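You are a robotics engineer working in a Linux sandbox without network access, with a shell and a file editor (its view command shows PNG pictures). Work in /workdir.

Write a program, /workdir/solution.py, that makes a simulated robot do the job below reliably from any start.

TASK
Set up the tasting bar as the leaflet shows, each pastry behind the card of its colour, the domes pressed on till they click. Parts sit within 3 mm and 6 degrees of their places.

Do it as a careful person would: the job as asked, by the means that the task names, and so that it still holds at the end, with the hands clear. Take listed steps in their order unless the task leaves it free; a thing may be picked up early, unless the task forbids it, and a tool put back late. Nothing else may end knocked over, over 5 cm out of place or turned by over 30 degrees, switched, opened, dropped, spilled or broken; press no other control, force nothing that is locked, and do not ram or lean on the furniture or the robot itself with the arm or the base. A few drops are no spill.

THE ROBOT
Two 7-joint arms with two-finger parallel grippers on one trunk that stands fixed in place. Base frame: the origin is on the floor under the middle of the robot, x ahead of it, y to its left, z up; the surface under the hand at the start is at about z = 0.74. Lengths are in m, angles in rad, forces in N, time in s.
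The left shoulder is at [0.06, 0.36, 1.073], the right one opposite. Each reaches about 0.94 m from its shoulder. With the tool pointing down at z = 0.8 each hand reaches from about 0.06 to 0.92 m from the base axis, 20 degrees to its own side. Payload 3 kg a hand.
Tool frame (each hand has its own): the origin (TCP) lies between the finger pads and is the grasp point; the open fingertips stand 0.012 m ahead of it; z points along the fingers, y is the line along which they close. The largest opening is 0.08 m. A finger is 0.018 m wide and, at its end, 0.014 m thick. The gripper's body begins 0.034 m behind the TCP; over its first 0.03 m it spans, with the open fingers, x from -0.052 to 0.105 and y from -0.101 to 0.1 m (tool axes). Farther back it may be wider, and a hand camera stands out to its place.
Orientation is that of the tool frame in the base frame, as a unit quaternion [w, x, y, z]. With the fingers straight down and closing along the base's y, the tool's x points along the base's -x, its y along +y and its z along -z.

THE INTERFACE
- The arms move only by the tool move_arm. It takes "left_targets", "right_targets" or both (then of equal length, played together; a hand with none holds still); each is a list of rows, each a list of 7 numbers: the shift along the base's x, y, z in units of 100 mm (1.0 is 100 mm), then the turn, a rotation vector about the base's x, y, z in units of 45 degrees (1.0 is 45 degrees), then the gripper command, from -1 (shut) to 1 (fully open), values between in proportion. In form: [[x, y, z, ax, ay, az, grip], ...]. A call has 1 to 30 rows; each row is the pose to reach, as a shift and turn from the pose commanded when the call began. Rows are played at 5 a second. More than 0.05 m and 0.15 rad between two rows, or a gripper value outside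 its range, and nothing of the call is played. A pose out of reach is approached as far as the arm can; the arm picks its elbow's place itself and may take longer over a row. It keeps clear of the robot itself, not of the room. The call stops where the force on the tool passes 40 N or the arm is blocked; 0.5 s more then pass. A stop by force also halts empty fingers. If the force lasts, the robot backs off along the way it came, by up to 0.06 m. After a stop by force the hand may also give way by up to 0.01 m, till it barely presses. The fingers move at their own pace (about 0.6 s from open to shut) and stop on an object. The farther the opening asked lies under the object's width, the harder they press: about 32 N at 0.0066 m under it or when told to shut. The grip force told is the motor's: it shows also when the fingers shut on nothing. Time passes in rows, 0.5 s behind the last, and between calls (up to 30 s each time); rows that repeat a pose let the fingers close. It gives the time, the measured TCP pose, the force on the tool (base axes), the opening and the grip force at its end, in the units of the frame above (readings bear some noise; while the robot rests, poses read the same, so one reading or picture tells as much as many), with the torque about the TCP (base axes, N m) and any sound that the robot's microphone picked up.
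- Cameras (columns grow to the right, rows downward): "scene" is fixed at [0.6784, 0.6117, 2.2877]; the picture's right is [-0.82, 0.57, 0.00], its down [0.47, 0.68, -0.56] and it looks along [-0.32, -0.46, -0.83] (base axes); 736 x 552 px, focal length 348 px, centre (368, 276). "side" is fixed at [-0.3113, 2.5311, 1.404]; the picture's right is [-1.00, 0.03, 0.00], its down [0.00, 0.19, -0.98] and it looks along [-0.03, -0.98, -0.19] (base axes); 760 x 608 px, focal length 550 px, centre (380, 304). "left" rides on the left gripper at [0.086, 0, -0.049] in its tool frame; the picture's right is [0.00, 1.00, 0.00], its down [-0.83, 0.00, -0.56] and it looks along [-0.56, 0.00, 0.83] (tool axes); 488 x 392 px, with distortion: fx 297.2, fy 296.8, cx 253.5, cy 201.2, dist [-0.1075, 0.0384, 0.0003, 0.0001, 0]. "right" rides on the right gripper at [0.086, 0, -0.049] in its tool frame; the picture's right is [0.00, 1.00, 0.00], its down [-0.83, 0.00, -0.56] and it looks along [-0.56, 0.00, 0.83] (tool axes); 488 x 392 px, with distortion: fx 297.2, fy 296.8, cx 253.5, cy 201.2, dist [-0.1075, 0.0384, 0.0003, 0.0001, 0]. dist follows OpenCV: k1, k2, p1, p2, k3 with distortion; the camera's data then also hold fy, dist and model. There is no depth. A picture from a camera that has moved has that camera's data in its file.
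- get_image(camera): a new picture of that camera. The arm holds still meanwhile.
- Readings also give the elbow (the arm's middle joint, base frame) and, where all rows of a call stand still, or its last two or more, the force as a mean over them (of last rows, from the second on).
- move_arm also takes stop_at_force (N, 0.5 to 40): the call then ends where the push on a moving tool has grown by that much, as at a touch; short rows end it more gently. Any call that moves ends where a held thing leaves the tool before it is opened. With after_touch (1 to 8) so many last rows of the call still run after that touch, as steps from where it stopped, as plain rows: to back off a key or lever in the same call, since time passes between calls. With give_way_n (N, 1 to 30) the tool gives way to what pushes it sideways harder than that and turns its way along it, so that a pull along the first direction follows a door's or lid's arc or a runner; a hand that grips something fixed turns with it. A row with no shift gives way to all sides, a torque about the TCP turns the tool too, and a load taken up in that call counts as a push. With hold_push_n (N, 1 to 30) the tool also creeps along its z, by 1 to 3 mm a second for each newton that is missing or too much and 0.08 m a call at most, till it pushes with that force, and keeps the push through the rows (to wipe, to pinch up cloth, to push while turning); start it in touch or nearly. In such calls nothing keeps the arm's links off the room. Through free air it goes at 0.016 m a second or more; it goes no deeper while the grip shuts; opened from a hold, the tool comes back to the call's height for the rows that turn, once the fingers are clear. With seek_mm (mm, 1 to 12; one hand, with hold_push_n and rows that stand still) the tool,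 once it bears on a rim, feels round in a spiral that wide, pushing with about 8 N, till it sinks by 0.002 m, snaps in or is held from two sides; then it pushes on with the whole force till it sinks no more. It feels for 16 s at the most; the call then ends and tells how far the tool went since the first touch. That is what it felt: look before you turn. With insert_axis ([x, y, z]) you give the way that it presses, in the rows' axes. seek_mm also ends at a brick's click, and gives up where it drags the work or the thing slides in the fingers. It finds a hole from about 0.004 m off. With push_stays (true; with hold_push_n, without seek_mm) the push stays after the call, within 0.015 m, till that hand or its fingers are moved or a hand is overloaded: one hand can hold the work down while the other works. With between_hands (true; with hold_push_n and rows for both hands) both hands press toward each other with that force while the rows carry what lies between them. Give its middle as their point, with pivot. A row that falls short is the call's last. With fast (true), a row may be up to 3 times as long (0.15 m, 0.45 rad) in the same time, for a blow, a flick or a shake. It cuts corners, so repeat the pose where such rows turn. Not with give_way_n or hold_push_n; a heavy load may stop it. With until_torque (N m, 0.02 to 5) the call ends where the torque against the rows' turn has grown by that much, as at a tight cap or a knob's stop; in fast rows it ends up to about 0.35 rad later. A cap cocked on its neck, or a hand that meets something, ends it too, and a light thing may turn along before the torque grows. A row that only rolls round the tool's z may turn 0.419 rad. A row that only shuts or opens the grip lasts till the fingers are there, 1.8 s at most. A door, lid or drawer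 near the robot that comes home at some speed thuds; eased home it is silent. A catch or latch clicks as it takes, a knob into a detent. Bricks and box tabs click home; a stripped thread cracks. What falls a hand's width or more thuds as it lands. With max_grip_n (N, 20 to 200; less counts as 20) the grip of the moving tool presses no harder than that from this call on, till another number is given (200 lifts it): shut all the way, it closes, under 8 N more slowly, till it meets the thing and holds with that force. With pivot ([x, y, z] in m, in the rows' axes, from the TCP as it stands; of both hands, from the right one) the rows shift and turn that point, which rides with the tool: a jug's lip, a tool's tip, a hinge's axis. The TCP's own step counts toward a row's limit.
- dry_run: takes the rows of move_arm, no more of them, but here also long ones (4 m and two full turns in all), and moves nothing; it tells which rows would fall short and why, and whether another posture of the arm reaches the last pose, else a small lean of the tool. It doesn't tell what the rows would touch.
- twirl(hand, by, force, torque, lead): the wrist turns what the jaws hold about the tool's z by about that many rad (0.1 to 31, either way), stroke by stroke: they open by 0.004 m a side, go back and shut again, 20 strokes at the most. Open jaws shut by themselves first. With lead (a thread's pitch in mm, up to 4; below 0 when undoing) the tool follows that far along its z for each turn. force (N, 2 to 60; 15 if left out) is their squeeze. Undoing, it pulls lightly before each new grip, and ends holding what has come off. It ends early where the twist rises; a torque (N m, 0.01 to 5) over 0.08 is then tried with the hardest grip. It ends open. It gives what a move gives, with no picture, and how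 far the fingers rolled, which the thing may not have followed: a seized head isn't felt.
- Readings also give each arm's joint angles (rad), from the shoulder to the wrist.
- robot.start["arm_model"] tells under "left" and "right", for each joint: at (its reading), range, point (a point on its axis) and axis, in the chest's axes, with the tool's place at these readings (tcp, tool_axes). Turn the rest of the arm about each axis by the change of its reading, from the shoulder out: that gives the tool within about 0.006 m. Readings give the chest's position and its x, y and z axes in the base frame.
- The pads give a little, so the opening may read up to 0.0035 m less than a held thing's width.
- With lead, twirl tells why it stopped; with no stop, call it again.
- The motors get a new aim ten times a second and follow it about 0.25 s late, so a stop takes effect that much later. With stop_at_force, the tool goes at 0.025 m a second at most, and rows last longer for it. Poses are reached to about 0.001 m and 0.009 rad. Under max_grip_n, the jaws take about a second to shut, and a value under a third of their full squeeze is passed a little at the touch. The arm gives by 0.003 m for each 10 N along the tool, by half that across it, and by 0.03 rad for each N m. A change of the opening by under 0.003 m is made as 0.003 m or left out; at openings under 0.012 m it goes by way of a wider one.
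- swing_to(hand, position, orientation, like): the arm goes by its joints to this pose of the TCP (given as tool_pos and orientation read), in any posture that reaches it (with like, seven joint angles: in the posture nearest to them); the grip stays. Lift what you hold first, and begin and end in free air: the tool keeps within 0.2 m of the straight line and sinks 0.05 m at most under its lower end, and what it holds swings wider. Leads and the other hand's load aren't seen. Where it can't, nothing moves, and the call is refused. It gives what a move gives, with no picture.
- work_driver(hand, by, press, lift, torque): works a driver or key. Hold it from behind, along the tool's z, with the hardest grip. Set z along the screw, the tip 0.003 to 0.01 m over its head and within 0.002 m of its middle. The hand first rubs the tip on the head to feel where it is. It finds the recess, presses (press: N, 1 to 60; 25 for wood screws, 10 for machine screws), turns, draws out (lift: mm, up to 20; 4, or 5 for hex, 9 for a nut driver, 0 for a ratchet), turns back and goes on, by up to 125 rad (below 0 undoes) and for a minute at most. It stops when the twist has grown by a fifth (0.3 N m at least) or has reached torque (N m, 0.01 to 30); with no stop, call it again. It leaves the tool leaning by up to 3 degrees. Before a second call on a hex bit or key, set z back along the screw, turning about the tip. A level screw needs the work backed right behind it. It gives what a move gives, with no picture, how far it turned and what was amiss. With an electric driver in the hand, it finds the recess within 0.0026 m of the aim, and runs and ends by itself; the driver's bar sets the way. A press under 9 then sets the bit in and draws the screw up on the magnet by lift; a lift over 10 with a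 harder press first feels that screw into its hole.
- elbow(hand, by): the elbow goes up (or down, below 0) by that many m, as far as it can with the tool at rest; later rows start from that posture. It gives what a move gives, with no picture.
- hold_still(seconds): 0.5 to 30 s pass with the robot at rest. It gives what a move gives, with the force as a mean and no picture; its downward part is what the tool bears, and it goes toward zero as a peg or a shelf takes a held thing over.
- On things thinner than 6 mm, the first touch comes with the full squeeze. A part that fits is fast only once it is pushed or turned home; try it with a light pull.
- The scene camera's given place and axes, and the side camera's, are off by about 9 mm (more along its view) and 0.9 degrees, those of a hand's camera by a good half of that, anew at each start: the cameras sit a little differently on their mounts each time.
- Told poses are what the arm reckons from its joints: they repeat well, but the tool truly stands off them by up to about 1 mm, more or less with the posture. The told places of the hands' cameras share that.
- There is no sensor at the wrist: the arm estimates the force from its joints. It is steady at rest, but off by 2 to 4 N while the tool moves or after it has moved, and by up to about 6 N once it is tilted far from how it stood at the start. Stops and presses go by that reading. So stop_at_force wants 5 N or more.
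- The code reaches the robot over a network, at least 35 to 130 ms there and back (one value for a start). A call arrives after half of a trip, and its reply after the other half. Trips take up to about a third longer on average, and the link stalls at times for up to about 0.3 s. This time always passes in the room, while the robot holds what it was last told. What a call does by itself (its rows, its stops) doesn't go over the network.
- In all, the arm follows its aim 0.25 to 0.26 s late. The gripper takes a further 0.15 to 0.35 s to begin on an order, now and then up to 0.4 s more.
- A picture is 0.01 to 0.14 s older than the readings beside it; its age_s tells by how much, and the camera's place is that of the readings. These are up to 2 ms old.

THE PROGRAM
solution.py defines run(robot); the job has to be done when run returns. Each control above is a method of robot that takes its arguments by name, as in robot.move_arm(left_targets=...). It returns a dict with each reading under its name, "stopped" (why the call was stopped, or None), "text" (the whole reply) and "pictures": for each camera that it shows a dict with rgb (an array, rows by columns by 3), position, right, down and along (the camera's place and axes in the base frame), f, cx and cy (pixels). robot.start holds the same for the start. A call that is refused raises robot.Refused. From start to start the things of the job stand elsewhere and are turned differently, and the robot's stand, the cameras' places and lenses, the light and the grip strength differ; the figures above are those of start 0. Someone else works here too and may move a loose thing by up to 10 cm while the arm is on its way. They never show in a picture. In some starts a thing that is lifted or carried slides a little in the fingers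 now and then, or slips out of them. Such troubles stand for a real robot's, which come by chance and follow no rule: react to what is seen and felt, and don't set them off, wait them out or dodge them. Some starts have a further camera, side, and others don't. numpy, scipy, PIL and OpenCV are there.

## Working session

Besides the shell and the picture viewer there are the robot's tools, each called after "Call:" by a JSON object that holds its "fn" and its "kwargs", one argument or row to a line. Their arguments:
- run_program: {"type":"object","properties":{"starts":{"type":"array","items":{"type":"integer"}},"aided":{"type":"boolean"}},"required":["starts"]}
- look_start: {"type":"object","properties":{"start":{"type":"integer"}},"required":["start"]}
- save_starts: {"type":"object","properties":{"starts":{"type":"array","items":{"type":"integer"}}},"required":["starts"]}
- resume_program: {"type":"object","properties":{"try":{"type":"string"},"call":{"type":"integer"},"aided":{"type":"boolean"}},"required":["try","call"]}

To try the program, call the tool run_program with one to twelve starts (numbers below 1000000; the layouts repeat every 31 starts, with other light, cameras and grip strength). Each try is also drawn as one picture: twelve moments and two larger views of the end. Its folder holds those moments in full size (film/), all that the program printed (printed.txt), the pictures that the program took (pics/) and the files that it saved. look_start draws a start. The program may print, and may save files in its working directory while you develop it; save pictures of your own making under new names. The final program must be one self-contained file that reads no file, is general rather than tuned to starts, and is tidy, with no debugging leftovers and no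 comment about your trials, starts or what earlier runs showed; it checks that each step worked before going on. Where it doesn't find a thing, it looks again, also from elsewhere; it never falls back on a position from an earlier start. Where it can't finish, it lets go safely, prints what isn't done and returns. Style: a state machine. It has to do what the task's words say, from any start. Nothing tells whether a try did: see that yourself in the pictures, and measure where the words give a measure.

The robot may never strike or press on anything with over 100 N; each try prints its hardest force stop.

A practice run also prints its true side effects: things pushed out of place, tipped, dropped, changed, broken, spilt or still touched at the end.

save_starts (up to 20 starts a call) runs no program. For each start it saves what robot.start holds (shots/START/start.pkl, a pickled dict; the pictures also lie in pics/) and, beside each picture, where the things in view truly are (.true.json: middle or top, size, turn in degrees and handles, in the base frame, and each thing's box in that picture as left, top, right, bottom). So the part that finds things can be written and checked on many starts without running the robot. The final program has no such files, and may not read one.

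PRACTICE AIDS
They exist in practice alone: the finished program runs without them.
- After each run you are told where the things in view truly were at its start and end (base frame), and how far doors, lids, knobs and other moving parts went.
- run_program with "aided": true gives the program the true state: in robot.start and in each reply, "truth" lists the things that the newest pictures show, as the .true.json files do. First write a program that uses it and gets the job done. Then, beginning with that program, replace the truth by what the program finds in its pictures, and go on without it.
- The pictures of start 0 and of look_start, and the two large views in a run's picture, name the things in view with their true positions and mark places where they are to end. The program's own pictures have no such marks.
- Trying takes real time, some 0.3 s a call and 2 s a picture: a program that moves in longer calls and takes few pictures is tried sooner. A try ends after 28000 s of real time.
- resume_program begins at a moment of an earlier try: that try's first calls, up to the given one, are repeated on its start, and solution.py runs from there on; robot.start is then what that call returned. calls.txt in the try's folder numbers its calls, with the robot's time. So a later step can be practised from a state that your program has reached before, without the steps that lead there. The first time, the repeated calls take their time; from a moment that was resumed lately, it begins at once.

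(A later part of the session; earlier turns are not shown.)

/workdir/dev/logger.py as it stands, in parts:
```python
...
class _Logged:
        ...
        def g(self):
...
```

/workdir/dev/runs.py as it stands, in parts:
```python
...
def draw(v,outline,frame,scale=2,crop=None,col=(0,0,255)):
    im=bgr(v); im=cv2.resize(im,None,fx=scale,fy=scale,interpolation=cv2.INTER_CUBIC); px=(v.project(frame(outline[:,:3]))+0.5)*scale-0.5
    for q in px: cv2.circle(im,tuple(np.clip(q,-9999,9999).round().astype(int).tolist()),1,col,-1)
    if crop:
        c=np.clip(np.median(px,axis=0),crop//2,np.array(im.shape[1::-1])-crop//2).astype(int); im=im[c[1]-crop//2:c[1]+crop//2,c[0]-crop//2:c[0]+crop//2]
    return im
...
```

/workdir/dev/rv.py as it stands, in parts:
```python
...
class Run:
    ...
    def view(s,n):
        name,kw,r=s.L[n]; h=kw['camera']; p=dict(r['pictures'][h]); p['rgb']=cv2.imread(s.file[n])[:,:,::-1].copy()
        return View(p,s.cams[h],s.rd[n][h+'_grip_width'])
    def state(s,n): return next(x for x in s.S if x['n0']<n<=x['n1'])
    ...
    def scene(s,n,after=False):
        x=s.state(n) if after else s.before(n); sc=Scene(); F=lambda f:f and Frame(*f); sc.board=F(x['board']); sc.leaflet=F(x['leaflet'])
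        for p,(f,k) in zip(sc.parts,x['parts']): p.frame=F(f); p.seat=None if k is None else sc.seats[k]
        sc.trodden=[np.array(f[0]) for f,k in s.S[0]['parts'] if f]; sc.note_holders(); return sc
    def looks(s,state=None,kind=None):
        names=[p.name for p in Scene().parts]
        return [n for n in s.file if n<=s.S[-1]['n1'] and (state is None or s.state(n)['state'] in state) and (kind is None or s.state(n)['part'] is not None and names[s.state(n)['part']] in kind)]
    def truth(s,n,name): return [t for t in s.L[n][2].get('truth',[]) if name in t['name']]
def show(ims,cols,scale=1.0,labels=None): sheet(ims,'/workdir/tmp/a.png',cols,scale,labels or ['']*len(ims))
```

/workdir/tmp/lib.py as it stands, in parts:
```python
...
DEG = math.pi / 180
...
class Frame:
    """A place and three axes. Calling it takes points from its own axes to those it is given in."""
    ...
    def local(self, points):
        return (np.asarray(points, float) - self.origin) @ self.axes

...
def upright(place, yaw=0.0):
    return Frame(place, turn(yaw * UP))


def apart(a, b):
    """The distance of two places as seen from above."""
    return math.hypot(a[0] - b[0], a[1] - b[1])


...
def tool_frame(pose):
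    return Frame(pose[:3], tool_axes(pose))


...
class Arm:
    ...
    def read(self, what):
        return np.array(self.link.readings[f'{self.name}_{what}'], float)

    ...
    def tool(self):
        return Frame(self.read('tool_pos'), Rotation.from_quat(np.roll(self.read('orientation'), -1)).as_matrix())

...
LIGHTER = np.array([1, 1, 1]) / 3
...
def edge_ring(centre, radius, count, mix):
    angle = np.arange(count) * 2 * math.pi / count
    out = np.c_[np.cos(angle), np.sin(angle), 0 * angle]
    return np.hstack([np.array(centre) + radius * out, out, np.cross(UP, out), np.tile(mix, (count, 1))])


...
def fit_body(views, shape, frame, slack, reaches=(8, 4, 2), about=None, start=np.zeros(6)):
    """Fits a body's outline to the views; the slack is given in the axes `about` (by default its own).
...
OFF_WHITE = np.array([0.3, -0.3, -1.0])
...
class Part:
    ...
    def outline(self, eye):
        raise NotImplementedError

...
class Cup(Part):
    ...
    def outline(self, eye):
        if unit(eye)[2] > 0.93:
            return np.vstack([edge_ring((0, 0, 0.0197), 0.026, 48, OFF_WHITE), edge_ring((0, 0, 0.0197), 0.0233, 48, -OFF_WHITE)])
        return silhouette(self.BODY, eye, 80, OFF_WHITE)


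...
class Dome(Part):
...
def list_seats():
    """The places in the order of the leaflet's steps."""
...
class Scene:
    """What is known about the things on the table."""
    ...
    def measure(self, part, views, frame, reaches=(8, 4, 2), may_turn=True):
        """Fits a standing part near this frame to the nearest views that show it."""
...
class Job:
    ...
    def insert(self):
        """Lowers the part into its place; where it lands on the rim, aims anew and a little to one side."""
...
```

```bash
cd /workdir
cat > dev/past.py <<'E'
"past.py RUN.. : pastry offsets (tool x, closing y) before release, after it, at the end"
import sys; sys.path.insert(0,'/workdir/dev')
from rv import *
for run in sys.argv[1:]:
    R=Run(run); P=Scene().parts; S=list_seats(); tr=open(R.d+'/trace.txt').read().split('\n')
    for i,x in enumerate(R.S):
        if x['state']=='release' and P[x['part']].name=='pastry' and x['seat'] is not None:
            p=P[x['part']]; o=[]; lv=upright((0,0,0),x['goal'][3])
            for n in (x['n0'],x['n0']+1,x['n1']+1,max(m for m in R.L if R.truth(m,p.flavour+' bak'))):
                B=R.truth(n,'board'); T=R.truth(n,p.flavour+' bak')
                if not B or not T: o.append('?'); continue
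                board=upright((*B[0]['centre'][:2],.74),B[0]['yaw']*DEG); d=lv.local(T[0]['centre']-board(S[x['seat']].frame.origin))*1e3
                o.append('(%.1f %.1f %.0f t%d)'%(d[0],d[1],d[2]-12,T[0]['tilt']))
            print(run[-2:],x['n0'],p.flavour[:2],'p%.0f'%(x['goal'][4]/DEG),*o,tr[i-2].split('H(')[-1].split(')')[0],'|',tr[i+1].split('M(')[-1])
E
python3 dev/past.py 023_start{1,4,5,6,19,23,25,28}
```

```text
t1 160 ye p-20 (-3.1 -1.3 6 t0) (-2.4 -0.6 0 t0) (-2.4 -0.6 0 t0) (4.5 1.5 0 t0) 0.2,0.0 p-0.1 y0.0 0.70 62 | -1.6,-1.9 0.96 72)
t1 183 br p-20 (-2.9 1.0 7 t0) (-2.9 1.0 0 t0) (-2.9 1.0 0 t0) (-1.7 1.8 0 t0) 0.4,0.0 p-0.0 y0.0 0.83 74 | 0.6,2.2 0.97 73)
t1 232 gr p-20 (-2.9 1.0 6 t0) (-4.0 0.2 0 t0) (-4.0 0.2 0 t0) (-3.8 1.2 0 t0) 0.2,-0.0 p0.3 y-0.0 0.88 78 | -1.0,3.6 1.00 74)
t1 281 pu p28 (-1.0 -0.4 6 t0) (-1.0 -0.4 0 t0) (-1.0 -0.4 0 t0) (-0.3 -1.1 0 t0) 0.6,0.0 p0.5 y-0.0 0.97 85 | 0.5,0.7 1.00 81)
t4 164 br p-10 (-1.5 0.3 6 t0) (-1.5 0.3 0 t0) (-1.5 0.3 0 t0) (-0.1 0.3 0 t0) 0.9,0.0 p-0.5 y0.0 0.69 63 | -0.6,-1.0 0.96 74)
t4 250 ye p-10 (-1.1 0.9 6 t0) (-1.2 -1.1 0 t0) (-1.2 -1.1 0 t0) (-0.2 -0.2 0 t0) 1.3,0.0 p0.0 y-0.0 0.82 73 | -0.3,-1.1 0.95 72)
t4 273 pu p-10 (-3.4 0.2 6 t0) (-4.0 -0.6 0 t0) (-4.0 -0.6 0 t0) (-3.4 0.2 0 t0) 0.1,0.0 p-0.1 y0.0 0.75 68 | -2.4,2.2 0.99 76)
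t4 296 gr p-11 (-3.1 0.1 7 t1) (-3.1 0.1 0 t0) (-3.1 0.1 0 t0) (-3.1 0.1 0 t0) 0.1,-0.0 p0.1 y0.0 0.81 73 | -1.3,2.6 0.89 67)
t5 158 ye p-10 (-2.8 0.6 7 t1) (-3.1 -0.7 0 t0) (-3.1 -0.7 0 t0) (-2.6 0.7 0 t0) 0.4,0.0 p-0.4 y0.0 0.77 67 | -1.9,1.3 0.91 69)
t5 181 br p-20 (-4.0 -0.6 7 t0) (-3.0 -0.8 0 t0) (-3.0 -0.8 0 t0) (3.6 -0.6 0 t0) 0.4,0.0 p-0.1 y0.0 0.78 69 | -2.8,-0.5 0.95 71)
t5 204 gr p-20 (-4.3 -0.5 6 t0) (-3.4 -1.7 0 t0) (-3.4 -1.7 0 t0) (-2.9 1.8 0 t0) -0.3,-0.0 p0.3 y0.0 0.89 78 | -0.3,3.0 0.99 74)
t6 352 ye p0 (-0.7 0.4 6 t1) (-0.7 0.4 0 t0) (-0.7 0.4 0 t0) (-0.7 0.4 0 t0) 0.0,0.0 p-0.0 y0.0 0.91 79 | -0.9,-0.3 0.99 75)
t6 375 gr p-10 (1.2 -0.8 6 t0) (0.4 -0.2 0 t0) (0.4 -0.2 0 t0) (-2.4 -0.5 0 t0) 0.9,0.0 p0.1 y0.0 0.82 71 | 1.1,0.2 1.00 74)
t6 398 br p-0 (0.4 -0.4 7 t1) (0.4 -0.4 0 t0) (0.4 -0.4 0 t0) (2.8 -2.3 0 t0) 0.9,0.0 p-0.1 y-0.0 0.80 68 | 0.7,-0.3 0.97 75)
t6 421 pu p-10 (-4.5 0.0 7 t1) (-0.9 0.4 0 t0) (-0.9 0.4 0 t0) (-1.4 -0.5 0 t0) -0.0,-0.0 p0.0 y-0.0 0.85 75 | -0.5,1.2 0.88 66)
19 205 gr p0 (-0.0 0.0 7 t0) (-0.0 0.0 0 t0) (-0.0 0.0 0 t0) (2.7 -1.6 0 t0) 1.2,0.0 p0.2 y0.0 0.84 74 | -0.5,0.4 1.00 77)
19 297 ye p0 (-0.2 -1.0 6 t0) (-0.2 -1.0 0 t0) (-0.2 -1.0 0 t0) (0.7 -1.5 0 t0) 1.4,-0.0 p-0.1 y-0.0 0.89 78 | 1.0,-0.2 0.96 73)
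19 320 pu p10 (-0.3 0.1 5 t0) (-0.3 0.1 0 t0) (-0.3 0.1 0 t0) (0.7 -0.2 0 t0) 0.9,0.0 p0.5 y0.0 0.86 74 | 0.1,0.7 0.77 60)
19 411 br p0 (1.0 0.2 5 t0) (0.8 1.2 0 t0) (0.8 1.2 0 t0) (2.0 0.4 0 t0) -1.3,0.0 p0.7 y-0.0 0.66 57 | 1.7,1.0 0.83 63)
23 242 gr p0 (0.8 -0.4 6 t0) (0.8 -0.4 0 t0) (0.8 -0.4 0 t0) (1.6 -1.0 0 t0) -0.7,-0.0 p0.9 y0.0 0.66 31 | -0.1,-0.0 1.00 77)
23 265 pu p-0 (1.4 0.1 6 t0) (1.4 0.1 0 t0) (1.4 0.1 0 t0) (1.8 2.3 0 t0) 0.9,0.0 p1.3 y-0.0 0.71 39 | 0.9,0.9 0.87 67)
23 288 ye p0 (0.6 0.9 6 t0) (0.0 0.1 0 t0) (0.0 0.1 0 t0) (2.2 -0.3 0 t0) -0.3,0.0 p0.3 y-0.0 0.77 44 | 0.1,-0.2 0.97 75)
25 213 pu p0 (-0.8 -0.7 6 t0) (-0.8 -0.7 0 t0) (-0.8 -0.7 0 t0) (-1.5 -2.7 0 t0) -0.4,-0.0 p0.5 y-0.0 0.81 71 | 0.5,1.5 0.99 75)
25 239 gr p0 (-0.4 -1.1 7 t0) (1.1 -2.5 0 t0) (1.1 -2.5 0 t0) (-1.7 -2.3 0 t0) -0.4,-0.0 p0.3 y-0.0 0.92 81 | -0.8,1.2 1.00 76)
25 265 ye p-0 (0.8 -0.8 5 t1) (0.8 -0.8 0 t0) (0.8 -0.8 0 t0) (0.1 -0.6 0 t0) -0.2,0.0 p0.0 y0.0 0.77 68 | -0.8,0.5 0.92 72)
25 288 br p0 (-0.9 -0.4 6 t1) (-0.9 -0.4 0 t0) (-0.9 -0.4 0 t0) (-2.7 1.7 0 t0) 0.1,-0.0 p-0.2 y-0.0 0.82 71 | 0.5,0.9 0.83 65)
28 158 ye p35 (0.5 -1.0 7 t0) (0.5 -1.0 0 t0) (0.5 -1.0 0 t0) (-0.3 -1.6 0 t0) -0.7,0.0 p0.8 y0.0 0.90 79 | -0.1,0.4 0.88 72)
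28 181 br p28 (-1.4 1.0 6 t0) (-1.4 1.0 0 t0) (-1.4 1.0 0 t0) (-0.5 0.5 0 t0) -0.8,-0.0 p0.3 y0.0 0.79 69 | 0.9,0.2 0.90 72)
28 231 gr p42 (-1.2 -1.1 7 t0) (-1.0 -2.5 0 t0) (-1.0 -2.5 0 t0) (-1.0 -2.5 0 t0) -0.7,0.0 p1.0 y-0.0 0.95 84 | -1.2,-0.4 0.99 86)
```

```bash
cd /workdir && cat > tmp/pa2.py <<'E'
import sys; sys.path.insert(0,'/workdir/dev')
from rv import *
P=Scene().parts; S=list_seats()
for run,fl in (('023_start1','yellow'),('023_start6','green'),('023_start6','brown'),('023_start19','green'),('023_start5','brown'),('023_start25','brown'),('023_start23','purple')):
    R=Run(run); x=[x for x in R.S if x['state']=='release' and str(P[x['part']])==fl+' pastry'][-1]; last=None; o=[]
    for n in range(x['n1'],R.S[-1]['n1']):
        T=R.truth(n,fl+' bak'); B=R.truth(n,'board')
        if T and B:
            c=np.array(T[0]['centre'])*1e3
            if last is None or np.linalg.norm(c-last)>1.2:
                y=R.state(n); o.append('%d %s/%s%s (%.0f,%.0f,%.0f t%d)%s'%(n,y['state'],P[y['part']].name,y['seat'],*c,T[0]['tilt'],R.L[n][2].get('heard') or '')); last=c
    print(run,fl,x['seat'],*o,sep=' | ')
E
python3 tmp/pa2.py; sed -n '/yellow_pastry/p' runs/023_start1/trace.txt | cut -c1-220
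```

```text
023_start1 | yellow | 5 | 162 release/pastry5 (618,115,779 t0) | 373 press/dome9 (619,116,779 t1) | 378 press/dome9 (622,121,779 t2)snap
023_start6 | green | 4 | 377 release/pastry4 (633,102,779 t0) | 547 press/dome8 (635,102,779 t1) | 548 press/dome8 (632,100,779 t0)snap
023_start6 | brown | 7 | 400 release/pastry7 (625,-132,779 t0) | 449 press/dome11 (627,-132,779 t1) | 451 press/dome11 (628,-131,779 t0)
023_start19 | green | 4 | 207 release/pastry4 (610,333,779 t0) | 536 press/dome8 (611,334,779 t1) | 540 press/dome8 (611,335,780 t3) | 541 press/dome8 (611,334,779 t1) | 561 insert/dome8 (613,335,779 t0) | 565 press/dome8 (614,336,780 t4) | 568 press/dome8 (615,336,781 t6) | 574 release/dome8 (613,334,779 t0)
023_start5 | brown | 7 | 183 release/pastry7 (612,-37,779 t0) | 307 press/dome11 (613,-36,779 t0) | 428 insert/card15 (616,-36,782 t7) | 429 insert/card15 (617,-36,781 t5) | 431 insert/card15 (619,-36,781 t6) | 433 insert/card15 (620,-37,780 t4) | 434 insert/card15 (619,-36,779 t1) | 436 insert/card15 (620,-37,781 t5) | 438 insert/card15 (621,-36,781 t5) | 439 insert/card15 (621,-36,779 t1) | 441 insert/card15 (622,-35,781 t5) | 444 carry/cardNone (622,-36,779 t0)
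023_start25 | brown | 7 | 290 release/pastry7 (632,-103,779 t0) | 636 insert/card15 (641,-103,782 t9) | 639 insert/card15 (643,-103,784 t14) | 641 insert/card15 (649,-103,784 t15) | 642 insert/card15 (647,-104,782 t8) | 644 insert/card15 (649,-104,783 t13) | 646 insert/card15 (654,-103,783 t12) | 648 insert/card15 (656,-103,782 t8) | 650 insert/card15 (657,-104,783 t13) | 651 insert/card15 (653,-103,779 t0)
023_start23 | purple | 6 | 267 release/pastry6 (607,86,779 t0) | 312 insert/dome10 (606,87,779 t0) | 313 insert/dome10 (604,87,779 t0) | 317 press/dome10 (605,88,779 t1)
140 199 choose > APPROACH yellow_pastry l cost 6 yaw 40>40 pitch -20 Seat
140 206 approach > GRASP yellow_pastry l M(1.1,0.1 0.90 90)
144 218 grasp > CARRY yellow_pastry l M(0.5,0.7 0.77 77) H(2.6,-0.0 p-0.1 y-0.0 0.82 73)
152 223 carry > AIM yellow_pastry l
154 227 aim > INSERT yellow_pastry l H(0.4,0.0 p-0.1 y-0.0 0.82 73) B(-0.0,-0.0 0.97 95) H(0.2,0.0 p-0.1 y0.0 0.70 62) B(-0.0,0.2 0.93 64)
158 230 insert > RELEASE yellow_pastry l
160 234 release > CHECK yellow_pastry l
162 234 check > CHOOSE yellow_pastry l B(-0.1,-0.1 0.96 101) M(-1.6,-1.9 0.96 72)
```

```bash
cd /workdir && cat > dev/press.py <<'E'
"press.py RUN.. : dome presses: offsets of dome and cup, forces, pastry shift"
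import sys; sys.path.insert(0,'/workdir/dev')
from rv import *
P=Scene().parts; S=list_seats()
for run in sys.argv[1:]:
    R=Run(run)
    for i,x in enumerate(R.S):
        if x['state']=='press':
            se=S[x['seat']]; n0=R.S[i-1]['n0']+1; r=R.L[n0][2]; h='left' if 'left_targets' in R.L[n0][1] else 'right'; lv=upright((0,0,0),x['goal'][3])
            at=Frame(*x['board'])(se.frame.origin); near=lambda n,k:min(R.truth(n,k),key=lambda t:apart(t['centre'],at),default=None)
            cup,dome,pa=near(n0,'cup'),near(n0,'dome'),near(n0,'bak'); pb=near(x['n1'],'bak')
            d=lv.local(np.array(dome['centre'])-cup['centre'])*1e3 if dome else [np.nan]*2
            f=' '.join('%.1f:%.0f%s%s'%((R.L[n][2][h+'_tool_pos'][2]-x['goal'][2])*1e3,R.L[n][2][h+'_ft_force'][2],'/t%d'%near(n,'cup')['tilt'] if near(n,'cup')['tilt'] else '','*' if R.L[n][2].get('heard') else '') for n in range(x['n0'],x['n1']))
            print(run[-2:],x['n0'],'p%.0f'%(x['goal'][4]/DEG),'d(%.1f %.1f)t%s'%(d[0],d[1],dome and dome['tilt']),'moved %.1f'%(apart(pa['centre'],pb['centre'])*1e3),f)
E
python3 dev/press.py 023_start{1,4,5,6,19,23,25,28}
```

```text
t1 303 p-0 d(246.7 -107.9)t0 moved 2.2 3.6:7/t1 0.9:4/t1 0.2:6 -0.2:8 -0.3:10 -0.7:12 -1.4:12*
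t1 335 p-0 d(2.2 -0.5)t1 moved 1.4 3.7:3 3.6:7 3.5:9/t1 3.4:10 3.0:12/t1 2.7:16/t2 -1.3:10/t1*
t1 366 p0 d(1.0 2.0)t0 moved 7.2 0.0:1 -0.7:1 -2.7:1 -3.2:2 -3.5:4 -3.5:6/t1 -3.6:9/t1 -3.6:10/t1 -4.0:12/t1 -4.2:13/t1 -4.4:16/t1 -5.6:8 -9.1:16/t2*
t1 401 p-0 d(0.4 -78.0)t0 moved 1.0 -0.1:2 -0.4:4 -0.4:7 -0.5:8 -0.5:10 -0.6:13 -0.7:14 -1.7:15*
t4 320 p-0 d(nan nan)tNone moved 0.0 0.2:1 0.0:4 -0.1:6 -0.1:8 -0.3:12 -0.1:14 -0.2:18 -1.5:18*
t4 350 p1 d(nan nan)tNone moved 1.0 0.1:1 -0.0:4 -0.0:6 -0.0:7 -0.2:11 -0.2:13 -0.3:16 -0.4:18 -1.3:20*
t4 382 p0 d(nan nan)tNone moved 1.4 4.2:1 4.1:3 3.9:7 3.8:9 3.7:13 3.6:14/t1 3.0:16/t1 2.6:19/t1 -1.3:15/t1*
t4 414 p0 d(nan nan)tNone moved 2.2 0.5:0 0.3:3 0.2:5 0.2:6 -0.0:10 -0.0:11 -0.1:15 -0.2:16 -1.1:19*
t5 304 p-0 d(nan nan)tNone moved 2.2 2.6:2/t1 0.1:3 -0.2:5 -0.4:7 -0.5:9 -1.5:10/t1*
t5 332 p0 d(nan nan)tNone moved 1.4 0.6:-2 0.4:1 0.3:4 0.2:6 0.1:9 0.1:10 0.0:13 -0.1:15 -0.3:16 -0.5:19 -1.4:21*
t5 369 p0 d(nan nan)tNone moved 2.0 3.1:6/t1 -0.4:4 -0.8:8 -0.9:10 -1.4:11/t1*
t6 446 p-0 d(nan nan)tNone moved 3.0 3.3:5 2.6:6/t1 2.5:7/t1 -0.1:6/t1 -0.3:10/t1 -0.5:11 -0.6:13 -1.2:17/t1*
t6 476 p-0 d(nan nan)tNone moved 1.0 0.4:0 0.1:2 -0.2:6 -0.3:8 -1.4:10*
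t6 503 p-0 d(nan nan)tNone moved 1.0 0.0:-0 -0.2:3 -0.2:5 -0.1:6 -0.2:10 -0.2:11 -0.7:15 -0.7:16 -1.6:18*
t6 537 p1 d(nan nan)tNone moved 2.8 2.8:6 2.4:8 2.3:13 2.2:15/t1 1.4:16/t1 0.6:18/t1 0.5:22/t1 0.3:24/t1 -0.4:27/t1 -0.9:28/t1 -0.8:30/t1 -5.4:23*
19 434 p0 d(nan nan)tNone moved 1.4 0.9:-1 0.7:2 0.4:4 0.1:8 0.0:9 0.0:11 0.0:14 -1.0:16*
19 464 p-0 d(nan nan)tNone moved 1.0 0.4:0 0.3:3 0.2:5 -0.0:9 -0.0:11 -0.1:15 -1.2:16*
19 494 p-10 d(nan nan)tNone moved 1.0 3.4:-2 2.5:-4 1.0:-3 0.7:0 0.5:4 0.4:6 0.3:8 0.0:12 -1.0:13*
19 528 p34 d(nan nan)tNone moved 1.4 -0.4:1 -1.3:1 -2.9:-1 -4.0:-0 -6.0:1 -7.0:0 -7.5:0 -7.9:4/t1 -8.1:6/t1 -8.4:8/t1 -8.5:10/t1 -9.4:13/t2 -9.6:15/t3 -9.3:10/t1
19 545 p34 d(nan nan)tNone moved 1.0 0.7:-0 -0.8:-0 -2.1:0 -4.1:2 -4.2:3 -4.4:6 -4.6:8 -4.7:8 -4.7:9 -5.0:11 -5.1:12 -5.5:15/t1 -6.1:17 -5.7:10/t1
19 562 p34 d(nan nan)tNone moved 2.2 0.3:-0 -0.6:0 -0.8:3 -0.4:5/t4 -0.5:8/t4 -0.7:9/t4 -1.3:11/t6 -1.5:13/t6 -1.6:15/t6 -1.7:17/t6 -1.5:19/t9*
23 313 p0 d(nan nan)tNone moved 2.2 1.0:-0 0.7:3/t1 0.6:4 0.3:6/t1 -0.2:8/t1 -0.5:12 -0.6:13 -1.2:16/t2*
23 347 p0 d(-0.7 -77.2)t0 moved 1.4 8.2:0 8.0:3 8.0:5 7.9:6 7.8:9 7.8:10 7.7:13 7.5:15 6.6:17*
23 381 p-0 d(-0.2 -155.2)t0 moved 1.0 1.5:2 1.2:5/t1 0.8:8/t1 0.5:10/t1 0.2:15 -0.5:14/t1*
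25 405 p-1 d(nan nan)tNone moved 1.0 0.2:4 -0.0:6 -0.1:8 -0.3:12 -0.3:14 -1.3:16*
25 434 p-0 d(nan nan)tNone moved 1.0 0.6:2 0.4:6 0.4:7 0.3:9 0.1:12 -0.8:13*
25 463 p-0 d(nan nan)tNone moved 0.0 3.7:2 3.6:4/t1 3.5:7/t2 3.3:8/t2 -1.0:6/t1*
25 490 p-10 d(nan nan)tNone moved 2.2 3.5:6 3.4:8/t1 3.4:10/t1 2.9:12/t1 2.6:13/t1 2.1:15/t1 -1.4:12/t1*
28 432 p-0 d(-314.3 90.5)t0 moved 1.0 0.2:0 -0.0:2 -0.2:6 -0.3:8 -1.1:7*
28 459 p-0 d(-434.4 -9.6)t0 moved 1.4 -0.1:-0 -0.3:2 -0.4:6 -0.2:7 -0.3:10 -0.4:12 -0.4:13 -0.7:16 -1.5:18/t1*
28 492 p-0 d(1.0 0.1)t0 moved 1.0 0.4:2 0.2:5 0.2:8 0.1:11 0.0:13 0.0:16 -1.1:18/t1*
```

```bash
cd /workdir && python3 - <<'E'
import sys; sys.path.insert(0,'/workdir/dev')
from rv import *
ims=[];lab=[]
for run,k in (('023_start1',1),('023_start6',3),('023_start25',2)):
    R=Run(run); ns=R.looks(('grasp','aim'),('dome',)); ns=[n for n in ns if R.view(n).opening<.02]
    for n in ns[3*k:3*k+3]:
        x=R.state(n); v=R.view(n); p=Dome(); fr=v.tool@Frame(*x['held'])
        o=np.vstack([p.outline(fr.local(v.place)),edge_ring((0,0,0),.0295,40,LIGHTER)])
        ims.append(draw(v,o,fr,1.5)[120:,100:650]); lab.append('%s %d %s'%(run[-2:],n,x['state']))
show(ims,3,1,lab)
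E
```

```text
(no output)
```

View /workdir/tmp/a.png

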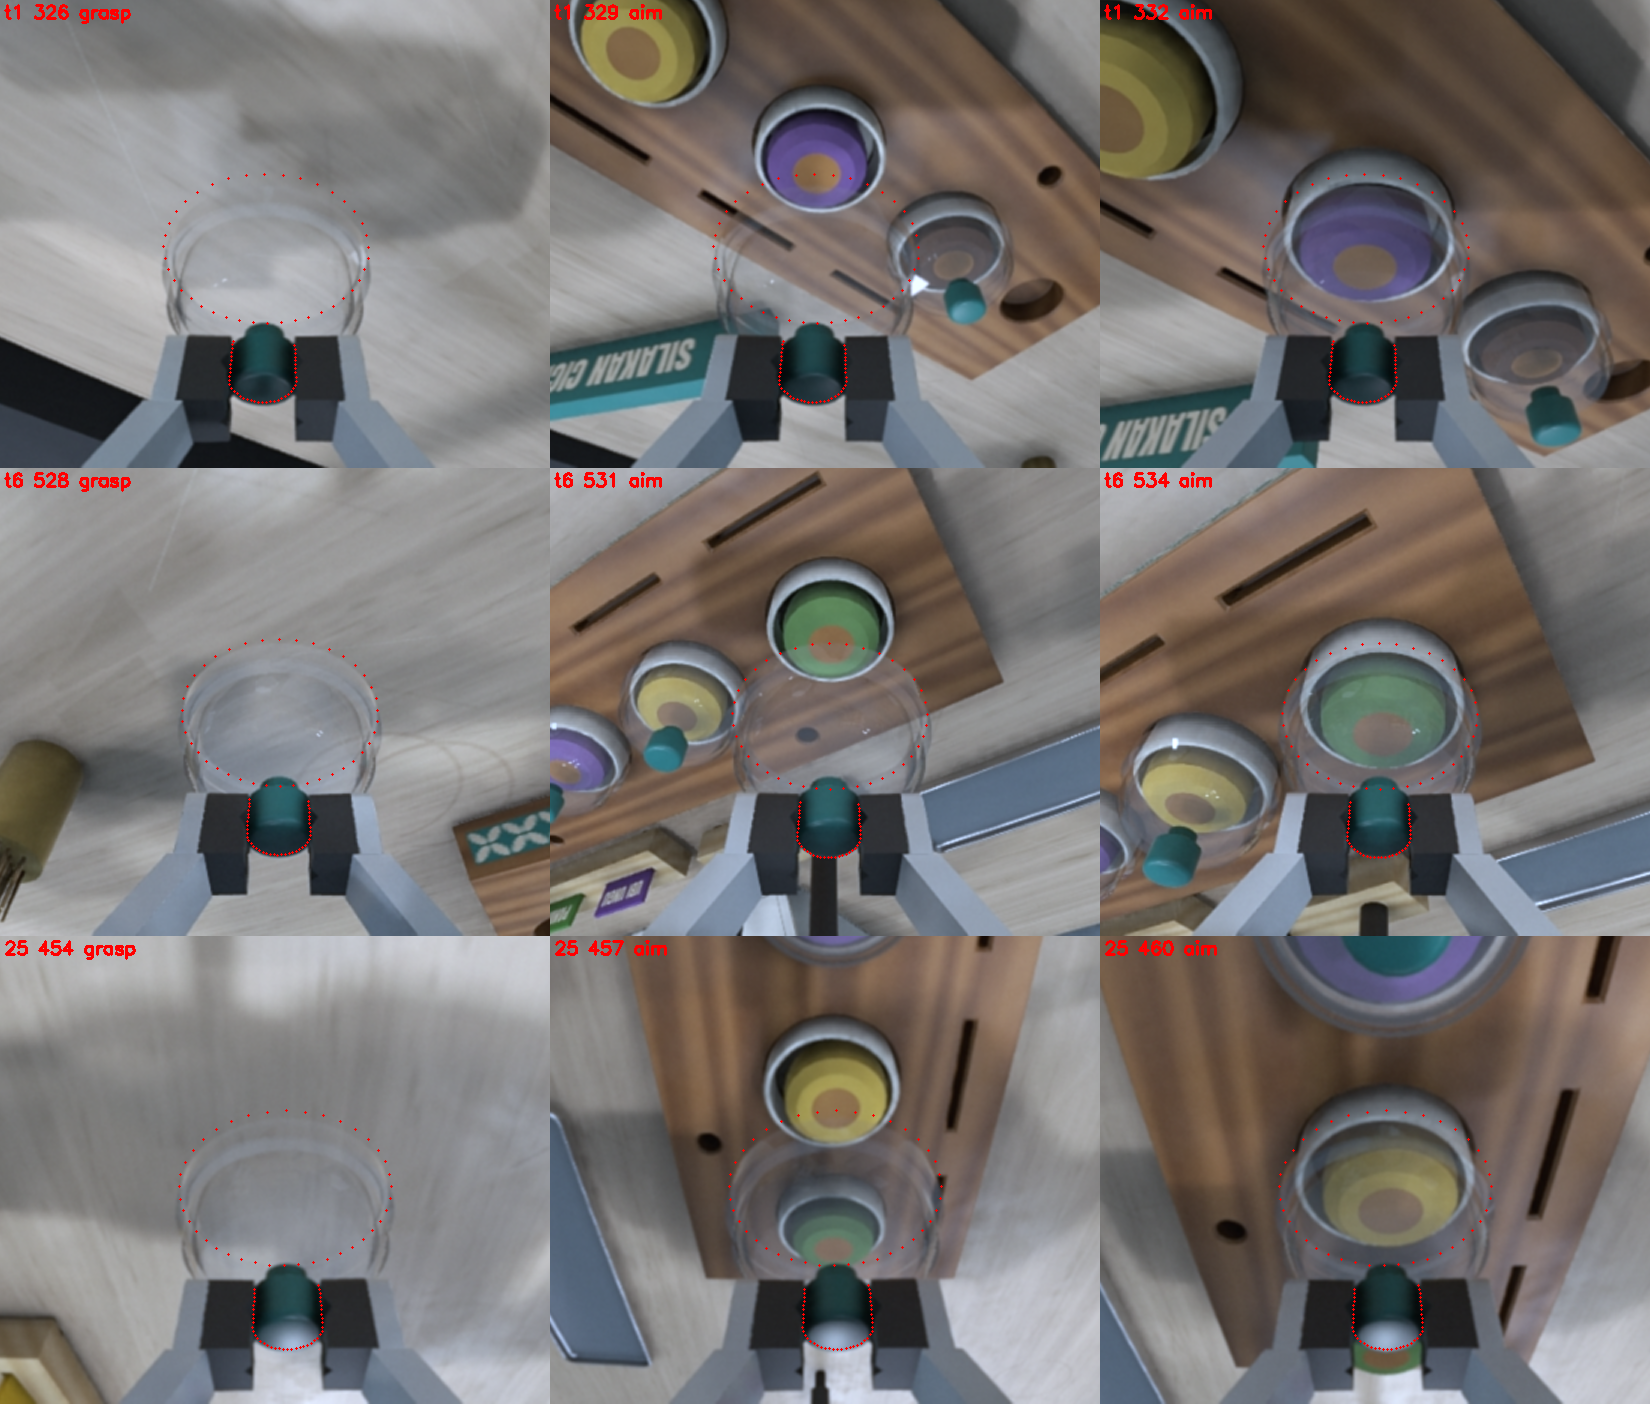

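```bash
cd /workdir && cat > tmp/do2.py <<'E'
import sys; sys.path.insert(0,'/workdir/dev')
from rv import *
P=Scene().parts; S=list_seats()
for run in sys.argv[1:]:
    R=Run(run)
    for i,x in enumerate(R.S):
        if x['state']=='insert' and P[x['part']].name=='dome' and R.S[i-2]['state']=='carry':
            se=S[x['seat']]; lv=upright((0,0,0),x['goal'][3]); a=R.S[i-1]; g=R.S[i-3]; ap=R.S[i-4]
            aim=(tool_frame(x['goal'])@Frame(*a['held'])).origin; o=[]
            for n in [n for n in R.file if a['n0']<n<=a['n1']]:
                sc=R.scene(n); v=R.view(n); cup=[p for p in sc.parts if p.seat is sc.seats[x['seat']-8]][0]
                f=fit_body([v],lambda e:np.vstack([edge_ring((0,0,0.0197),0.026,48,OFF_WHITE),edge_ring((0,0,0.0197),0.0233,48,-OFF_WHITE)]),cup.frame,(.002,.002,0,0,0,0),(6,3,2))
                o.append('cup(%.1f %.1f %.2f)'%(*lv.local(f.frame.origin-aim)[:2]*1e3,f.share))
            n1,n2=[n for n in R.file if ap['n0']<n<=g['n1']][:2]; lg=upright((0,0,0),g['goal'][3]); f1=Frame(*ap['parts'][x['part']][0]); fg=(tool_frame(g['goal'])@Frame(*g['held']))
            v=R.view(n2); f2=R.scene(n2).measure(P[x['part']],[v],f1); h=R.L[x['n1']][1]; hand='left' if 'left_targets' in h else 'right'
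            print(run[-2:],x['n0'],hand[0],'p%.0f'%(x['goal'][4]/DEG),'left %.1f'%((R.L[x['n1']][2][hand+'_tool_pos'][2]-x['goal'][2])*1e3),*o,'grasp-appr (%.1f %.1f)'%tuple(lg.local(f2.frame.origin-f1.origin)[:2]*1e3),'held',np.round(Frame(*a['held']).origin*1e3,1),'tool err',np.round(lv.local(R.L[x['n0']+1][2][hand+'_tool_pos']-x['goal'][:3])[:2]*1e3,1))
E
python3 tmp/do2.py 023_start{1,4,5,6,19,23,25,28}
```

```text
t1 301 l p-0 left 3.6 cup(0.2 0.5 0.85) cup(0.4 0.4 0.77) grasp-appr (-1.0 0.0) held [-0.4  0.  41. ] tool err [0.5 0.7]
t1 332 l p-0 left 3.7 cup(0.6 1.1 0.77) cup(0.6 1.1 0.70) grasp-appr (-1.5 0.1) held [ 0.6  0.  41.6] tool err [0.2 0.5]
t1 364 r p0 left 0.0 cup(0.1 -1.1 0.88) cup(0.3 -0.9 0.81) grasp-appr (-0.3 -0.0) held [ 0.1 -0.1 48.4] tool err [-0.3 -0. ]
t1 399 r p-0 left -0.1 cup(-0.1 0.4 0.85) cup(-0.1 0.5 0.65) grasp-appr (-0.0 0.2) held [-0.3 -0.  42.1] tool err [ 0.5 -0.6]
t4 318 r p-0 left 0.2 cup(0.4 0.1 0.89) cup(0.3 -0.4 0.83) grasp-appr (0.0 0.0) held [-0.   0.  41.8] tool err [ 0.4 -0.4]
t4 348 r p1 left 0.1 cup(0.3 0.0 0.85) cup(0.4 0.1 0.65) grasp-appr (-0.5 -0.2) held [-2.9  0.  41.5] tool err [-0.  -0.7]
t4 379 r p0 left 4.2 cup(0.1 0.5 0.86) cup(-0.0 0.0 0.80) grasp-appr (-0.5 -0.1) held [-0.   0.  41.4] tool err [-0.1  0.3]
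t4 411 r p0 left 0.5 cup(-0.5 0.4 0.90) cup(-0.1 0.4 0.79) grasp-appr (-0.8 -0.1) held [-0.9 -0.  41.5] tool err [-0.2  0.6]
t5 302 r p-0 left 2.6 cup(0.1 -0.9 0.89) cup(0.2 -0.6 0.89) grasp-appr (-0.6 0.4) held [ 0.4  0.  41.5] tool err [-0.1 -0.1]
t5 330 r p0 left 0.6 cup(0.4 0.9 0.90) cup(0.7 0.8 0.91) grasp-appr (0.2 -0.1) held [-0.2  0.  40.5] tool err [ 0.  -0.2]
t5 366 l p0 left 3.1 cup(-0.7 0.6 0.84) cup(0.2 0.4 0.51) grasp-appr (-0.3 -0.1) held [ 0.2 -0.  42.3] tool err [0.2 0.2]
t6 444 r p-0 left 3.3 cup(-0.5 -0.7 0.84) cup(-0.1 -0.5 0.67) grasp-appr (-0.2 0.3) held [ 0.2  0.  41.8] tool err [-0.5  0.3]
t6 474 r p-0 left 0.4 cup(0.6 0.8 0.86) cup(0.2 0.4 0.79) grasp-appr (-0.4 0.1) held [ 0.   0.  41.4] tool err [0.7 0.3]
t6 501 r p-0 left 0.0 cup(0.2 -0.3 0.84) cup(0.4 -0.1 0.78) grasp-appr (0.5 -0.3) held [-0.1  0.  41.5] tool err [-0.1  0.1]
t6 534 l p1 left 2.8 cup(0.8 0.5 0.89) cup(0.8 0.4 0.79) grasp-appr (0.6 -0.1) held [-1.6  0.1 42.6] tool err [-0.5  0.8]
19 431 l p0 left 0.9 cup(-0.3 0.2 0.80) cup(-0.3 0.3 0.68) grasp-appr (-0.2 -0.0) held [ 0.2  0.  41.3] tool err [-0.1  0.5]
19 462 l p-0 left 0.4 cup(1.8 -0.3 0.86) cup(1.1 -0.3 0.81) grasp-appr (-0.5 -0.2) held [ 0.2  0.  40.9] tool err [-0.5  0.3]
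19 491 l p-10 left 3.4 cup(0.9 0.6 0.92) cup(0.7 0.7 0.74) grasp-appr (-0.7 0.2) held [ 7.1  0.  42.7] tool err [-0.   0.3]
19 526 r p34 left -0.4 cup(-0.5 1.1 0.83) cup(-0.4 0.9 0.69) grasp-appr (-0.4 0.0) held [-31.1  -0.1  45.9] tool err [-0.4  0.1]
23 310 r p0 left 1.0 cup(1.0 0.3 0.88) cup(1.2 0.4 0.86) grasp-appr (0.1 0.4) held [ 0.7  0.  40.9] tool err [-0.5  0.2]
23 344 r p0 left 8.2 cup(0.1 0.2 0.90) cup(0.5 0.1 0.90) cup(1.5 0.2 0.82) grasp-appr (0.0 -0.3) held [-0.6 -0.  33.4] tool err [0.2 0.1]
23 378 l p-0 left 1.5 cup(0.3 -0.1 0.88) cup(0.6 0.0 0.59) grasp-appr (0.1 0.0) held [ 1.8  0.1 41.4] tool err [ 0.4 -0.2]
25 403 r p-1 left 0.2 cup(0.7 0.2 0.90) cup(0.6 0.2 0.61) grasp-appr (0.1 -0.3) held [ 2.4 -0.  41.5] tool err [ 0.3 -0.2]
25 431 r p-0 left 0.6 cup(-0.2 -0.7 0.85) cup(-0.3 -0.7 0.55) grasp-appr (-0.2 0.1) held [ 0.6  0.  41.9] tool err [-0.4  0. ]
25 460 r p-0 left 3.7 cup(0.4 -1.1 0.94) cup(0.5 -0.8 0.65) grasp-appr (-1.3 0.2) held [ 0.2  0.  41.6] tool err [0.3 0.2]
25 488 r p-10 left 3.5 cup(-0.4 0.7 0.76) cup(-0.4 0.2 0.51) grasp-appr (-0.1 -0.2) held [ 7.6  0.  41.8] tool err [0.1 0.2]
28 430 r p-0 left 0.2 cup(0.8 -0.6 0.89) cup(0.8 -0.8 0.64) grasp-appr (0.5 -0.0) held [ 0.3  0.  41.8] tool err [ 0.4 -0. ]
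28 457 r p-0 left -0.1 cup(0.9 -1.6 0.83) cup(0.9 -1.5 0.78) grasp-appr (-0.6 -0.4) held [ 0.5  0.  41.4] tool err [-0.2  0.5]
28 490 l p-0 left 0.4 cup(0.6 -0.3 0.84) cup(0.8 -0.3 0.89) grasp-appr (-0.8 0.1) held [ 0.5  0.  41.3] tool err [0.  0.2]
```

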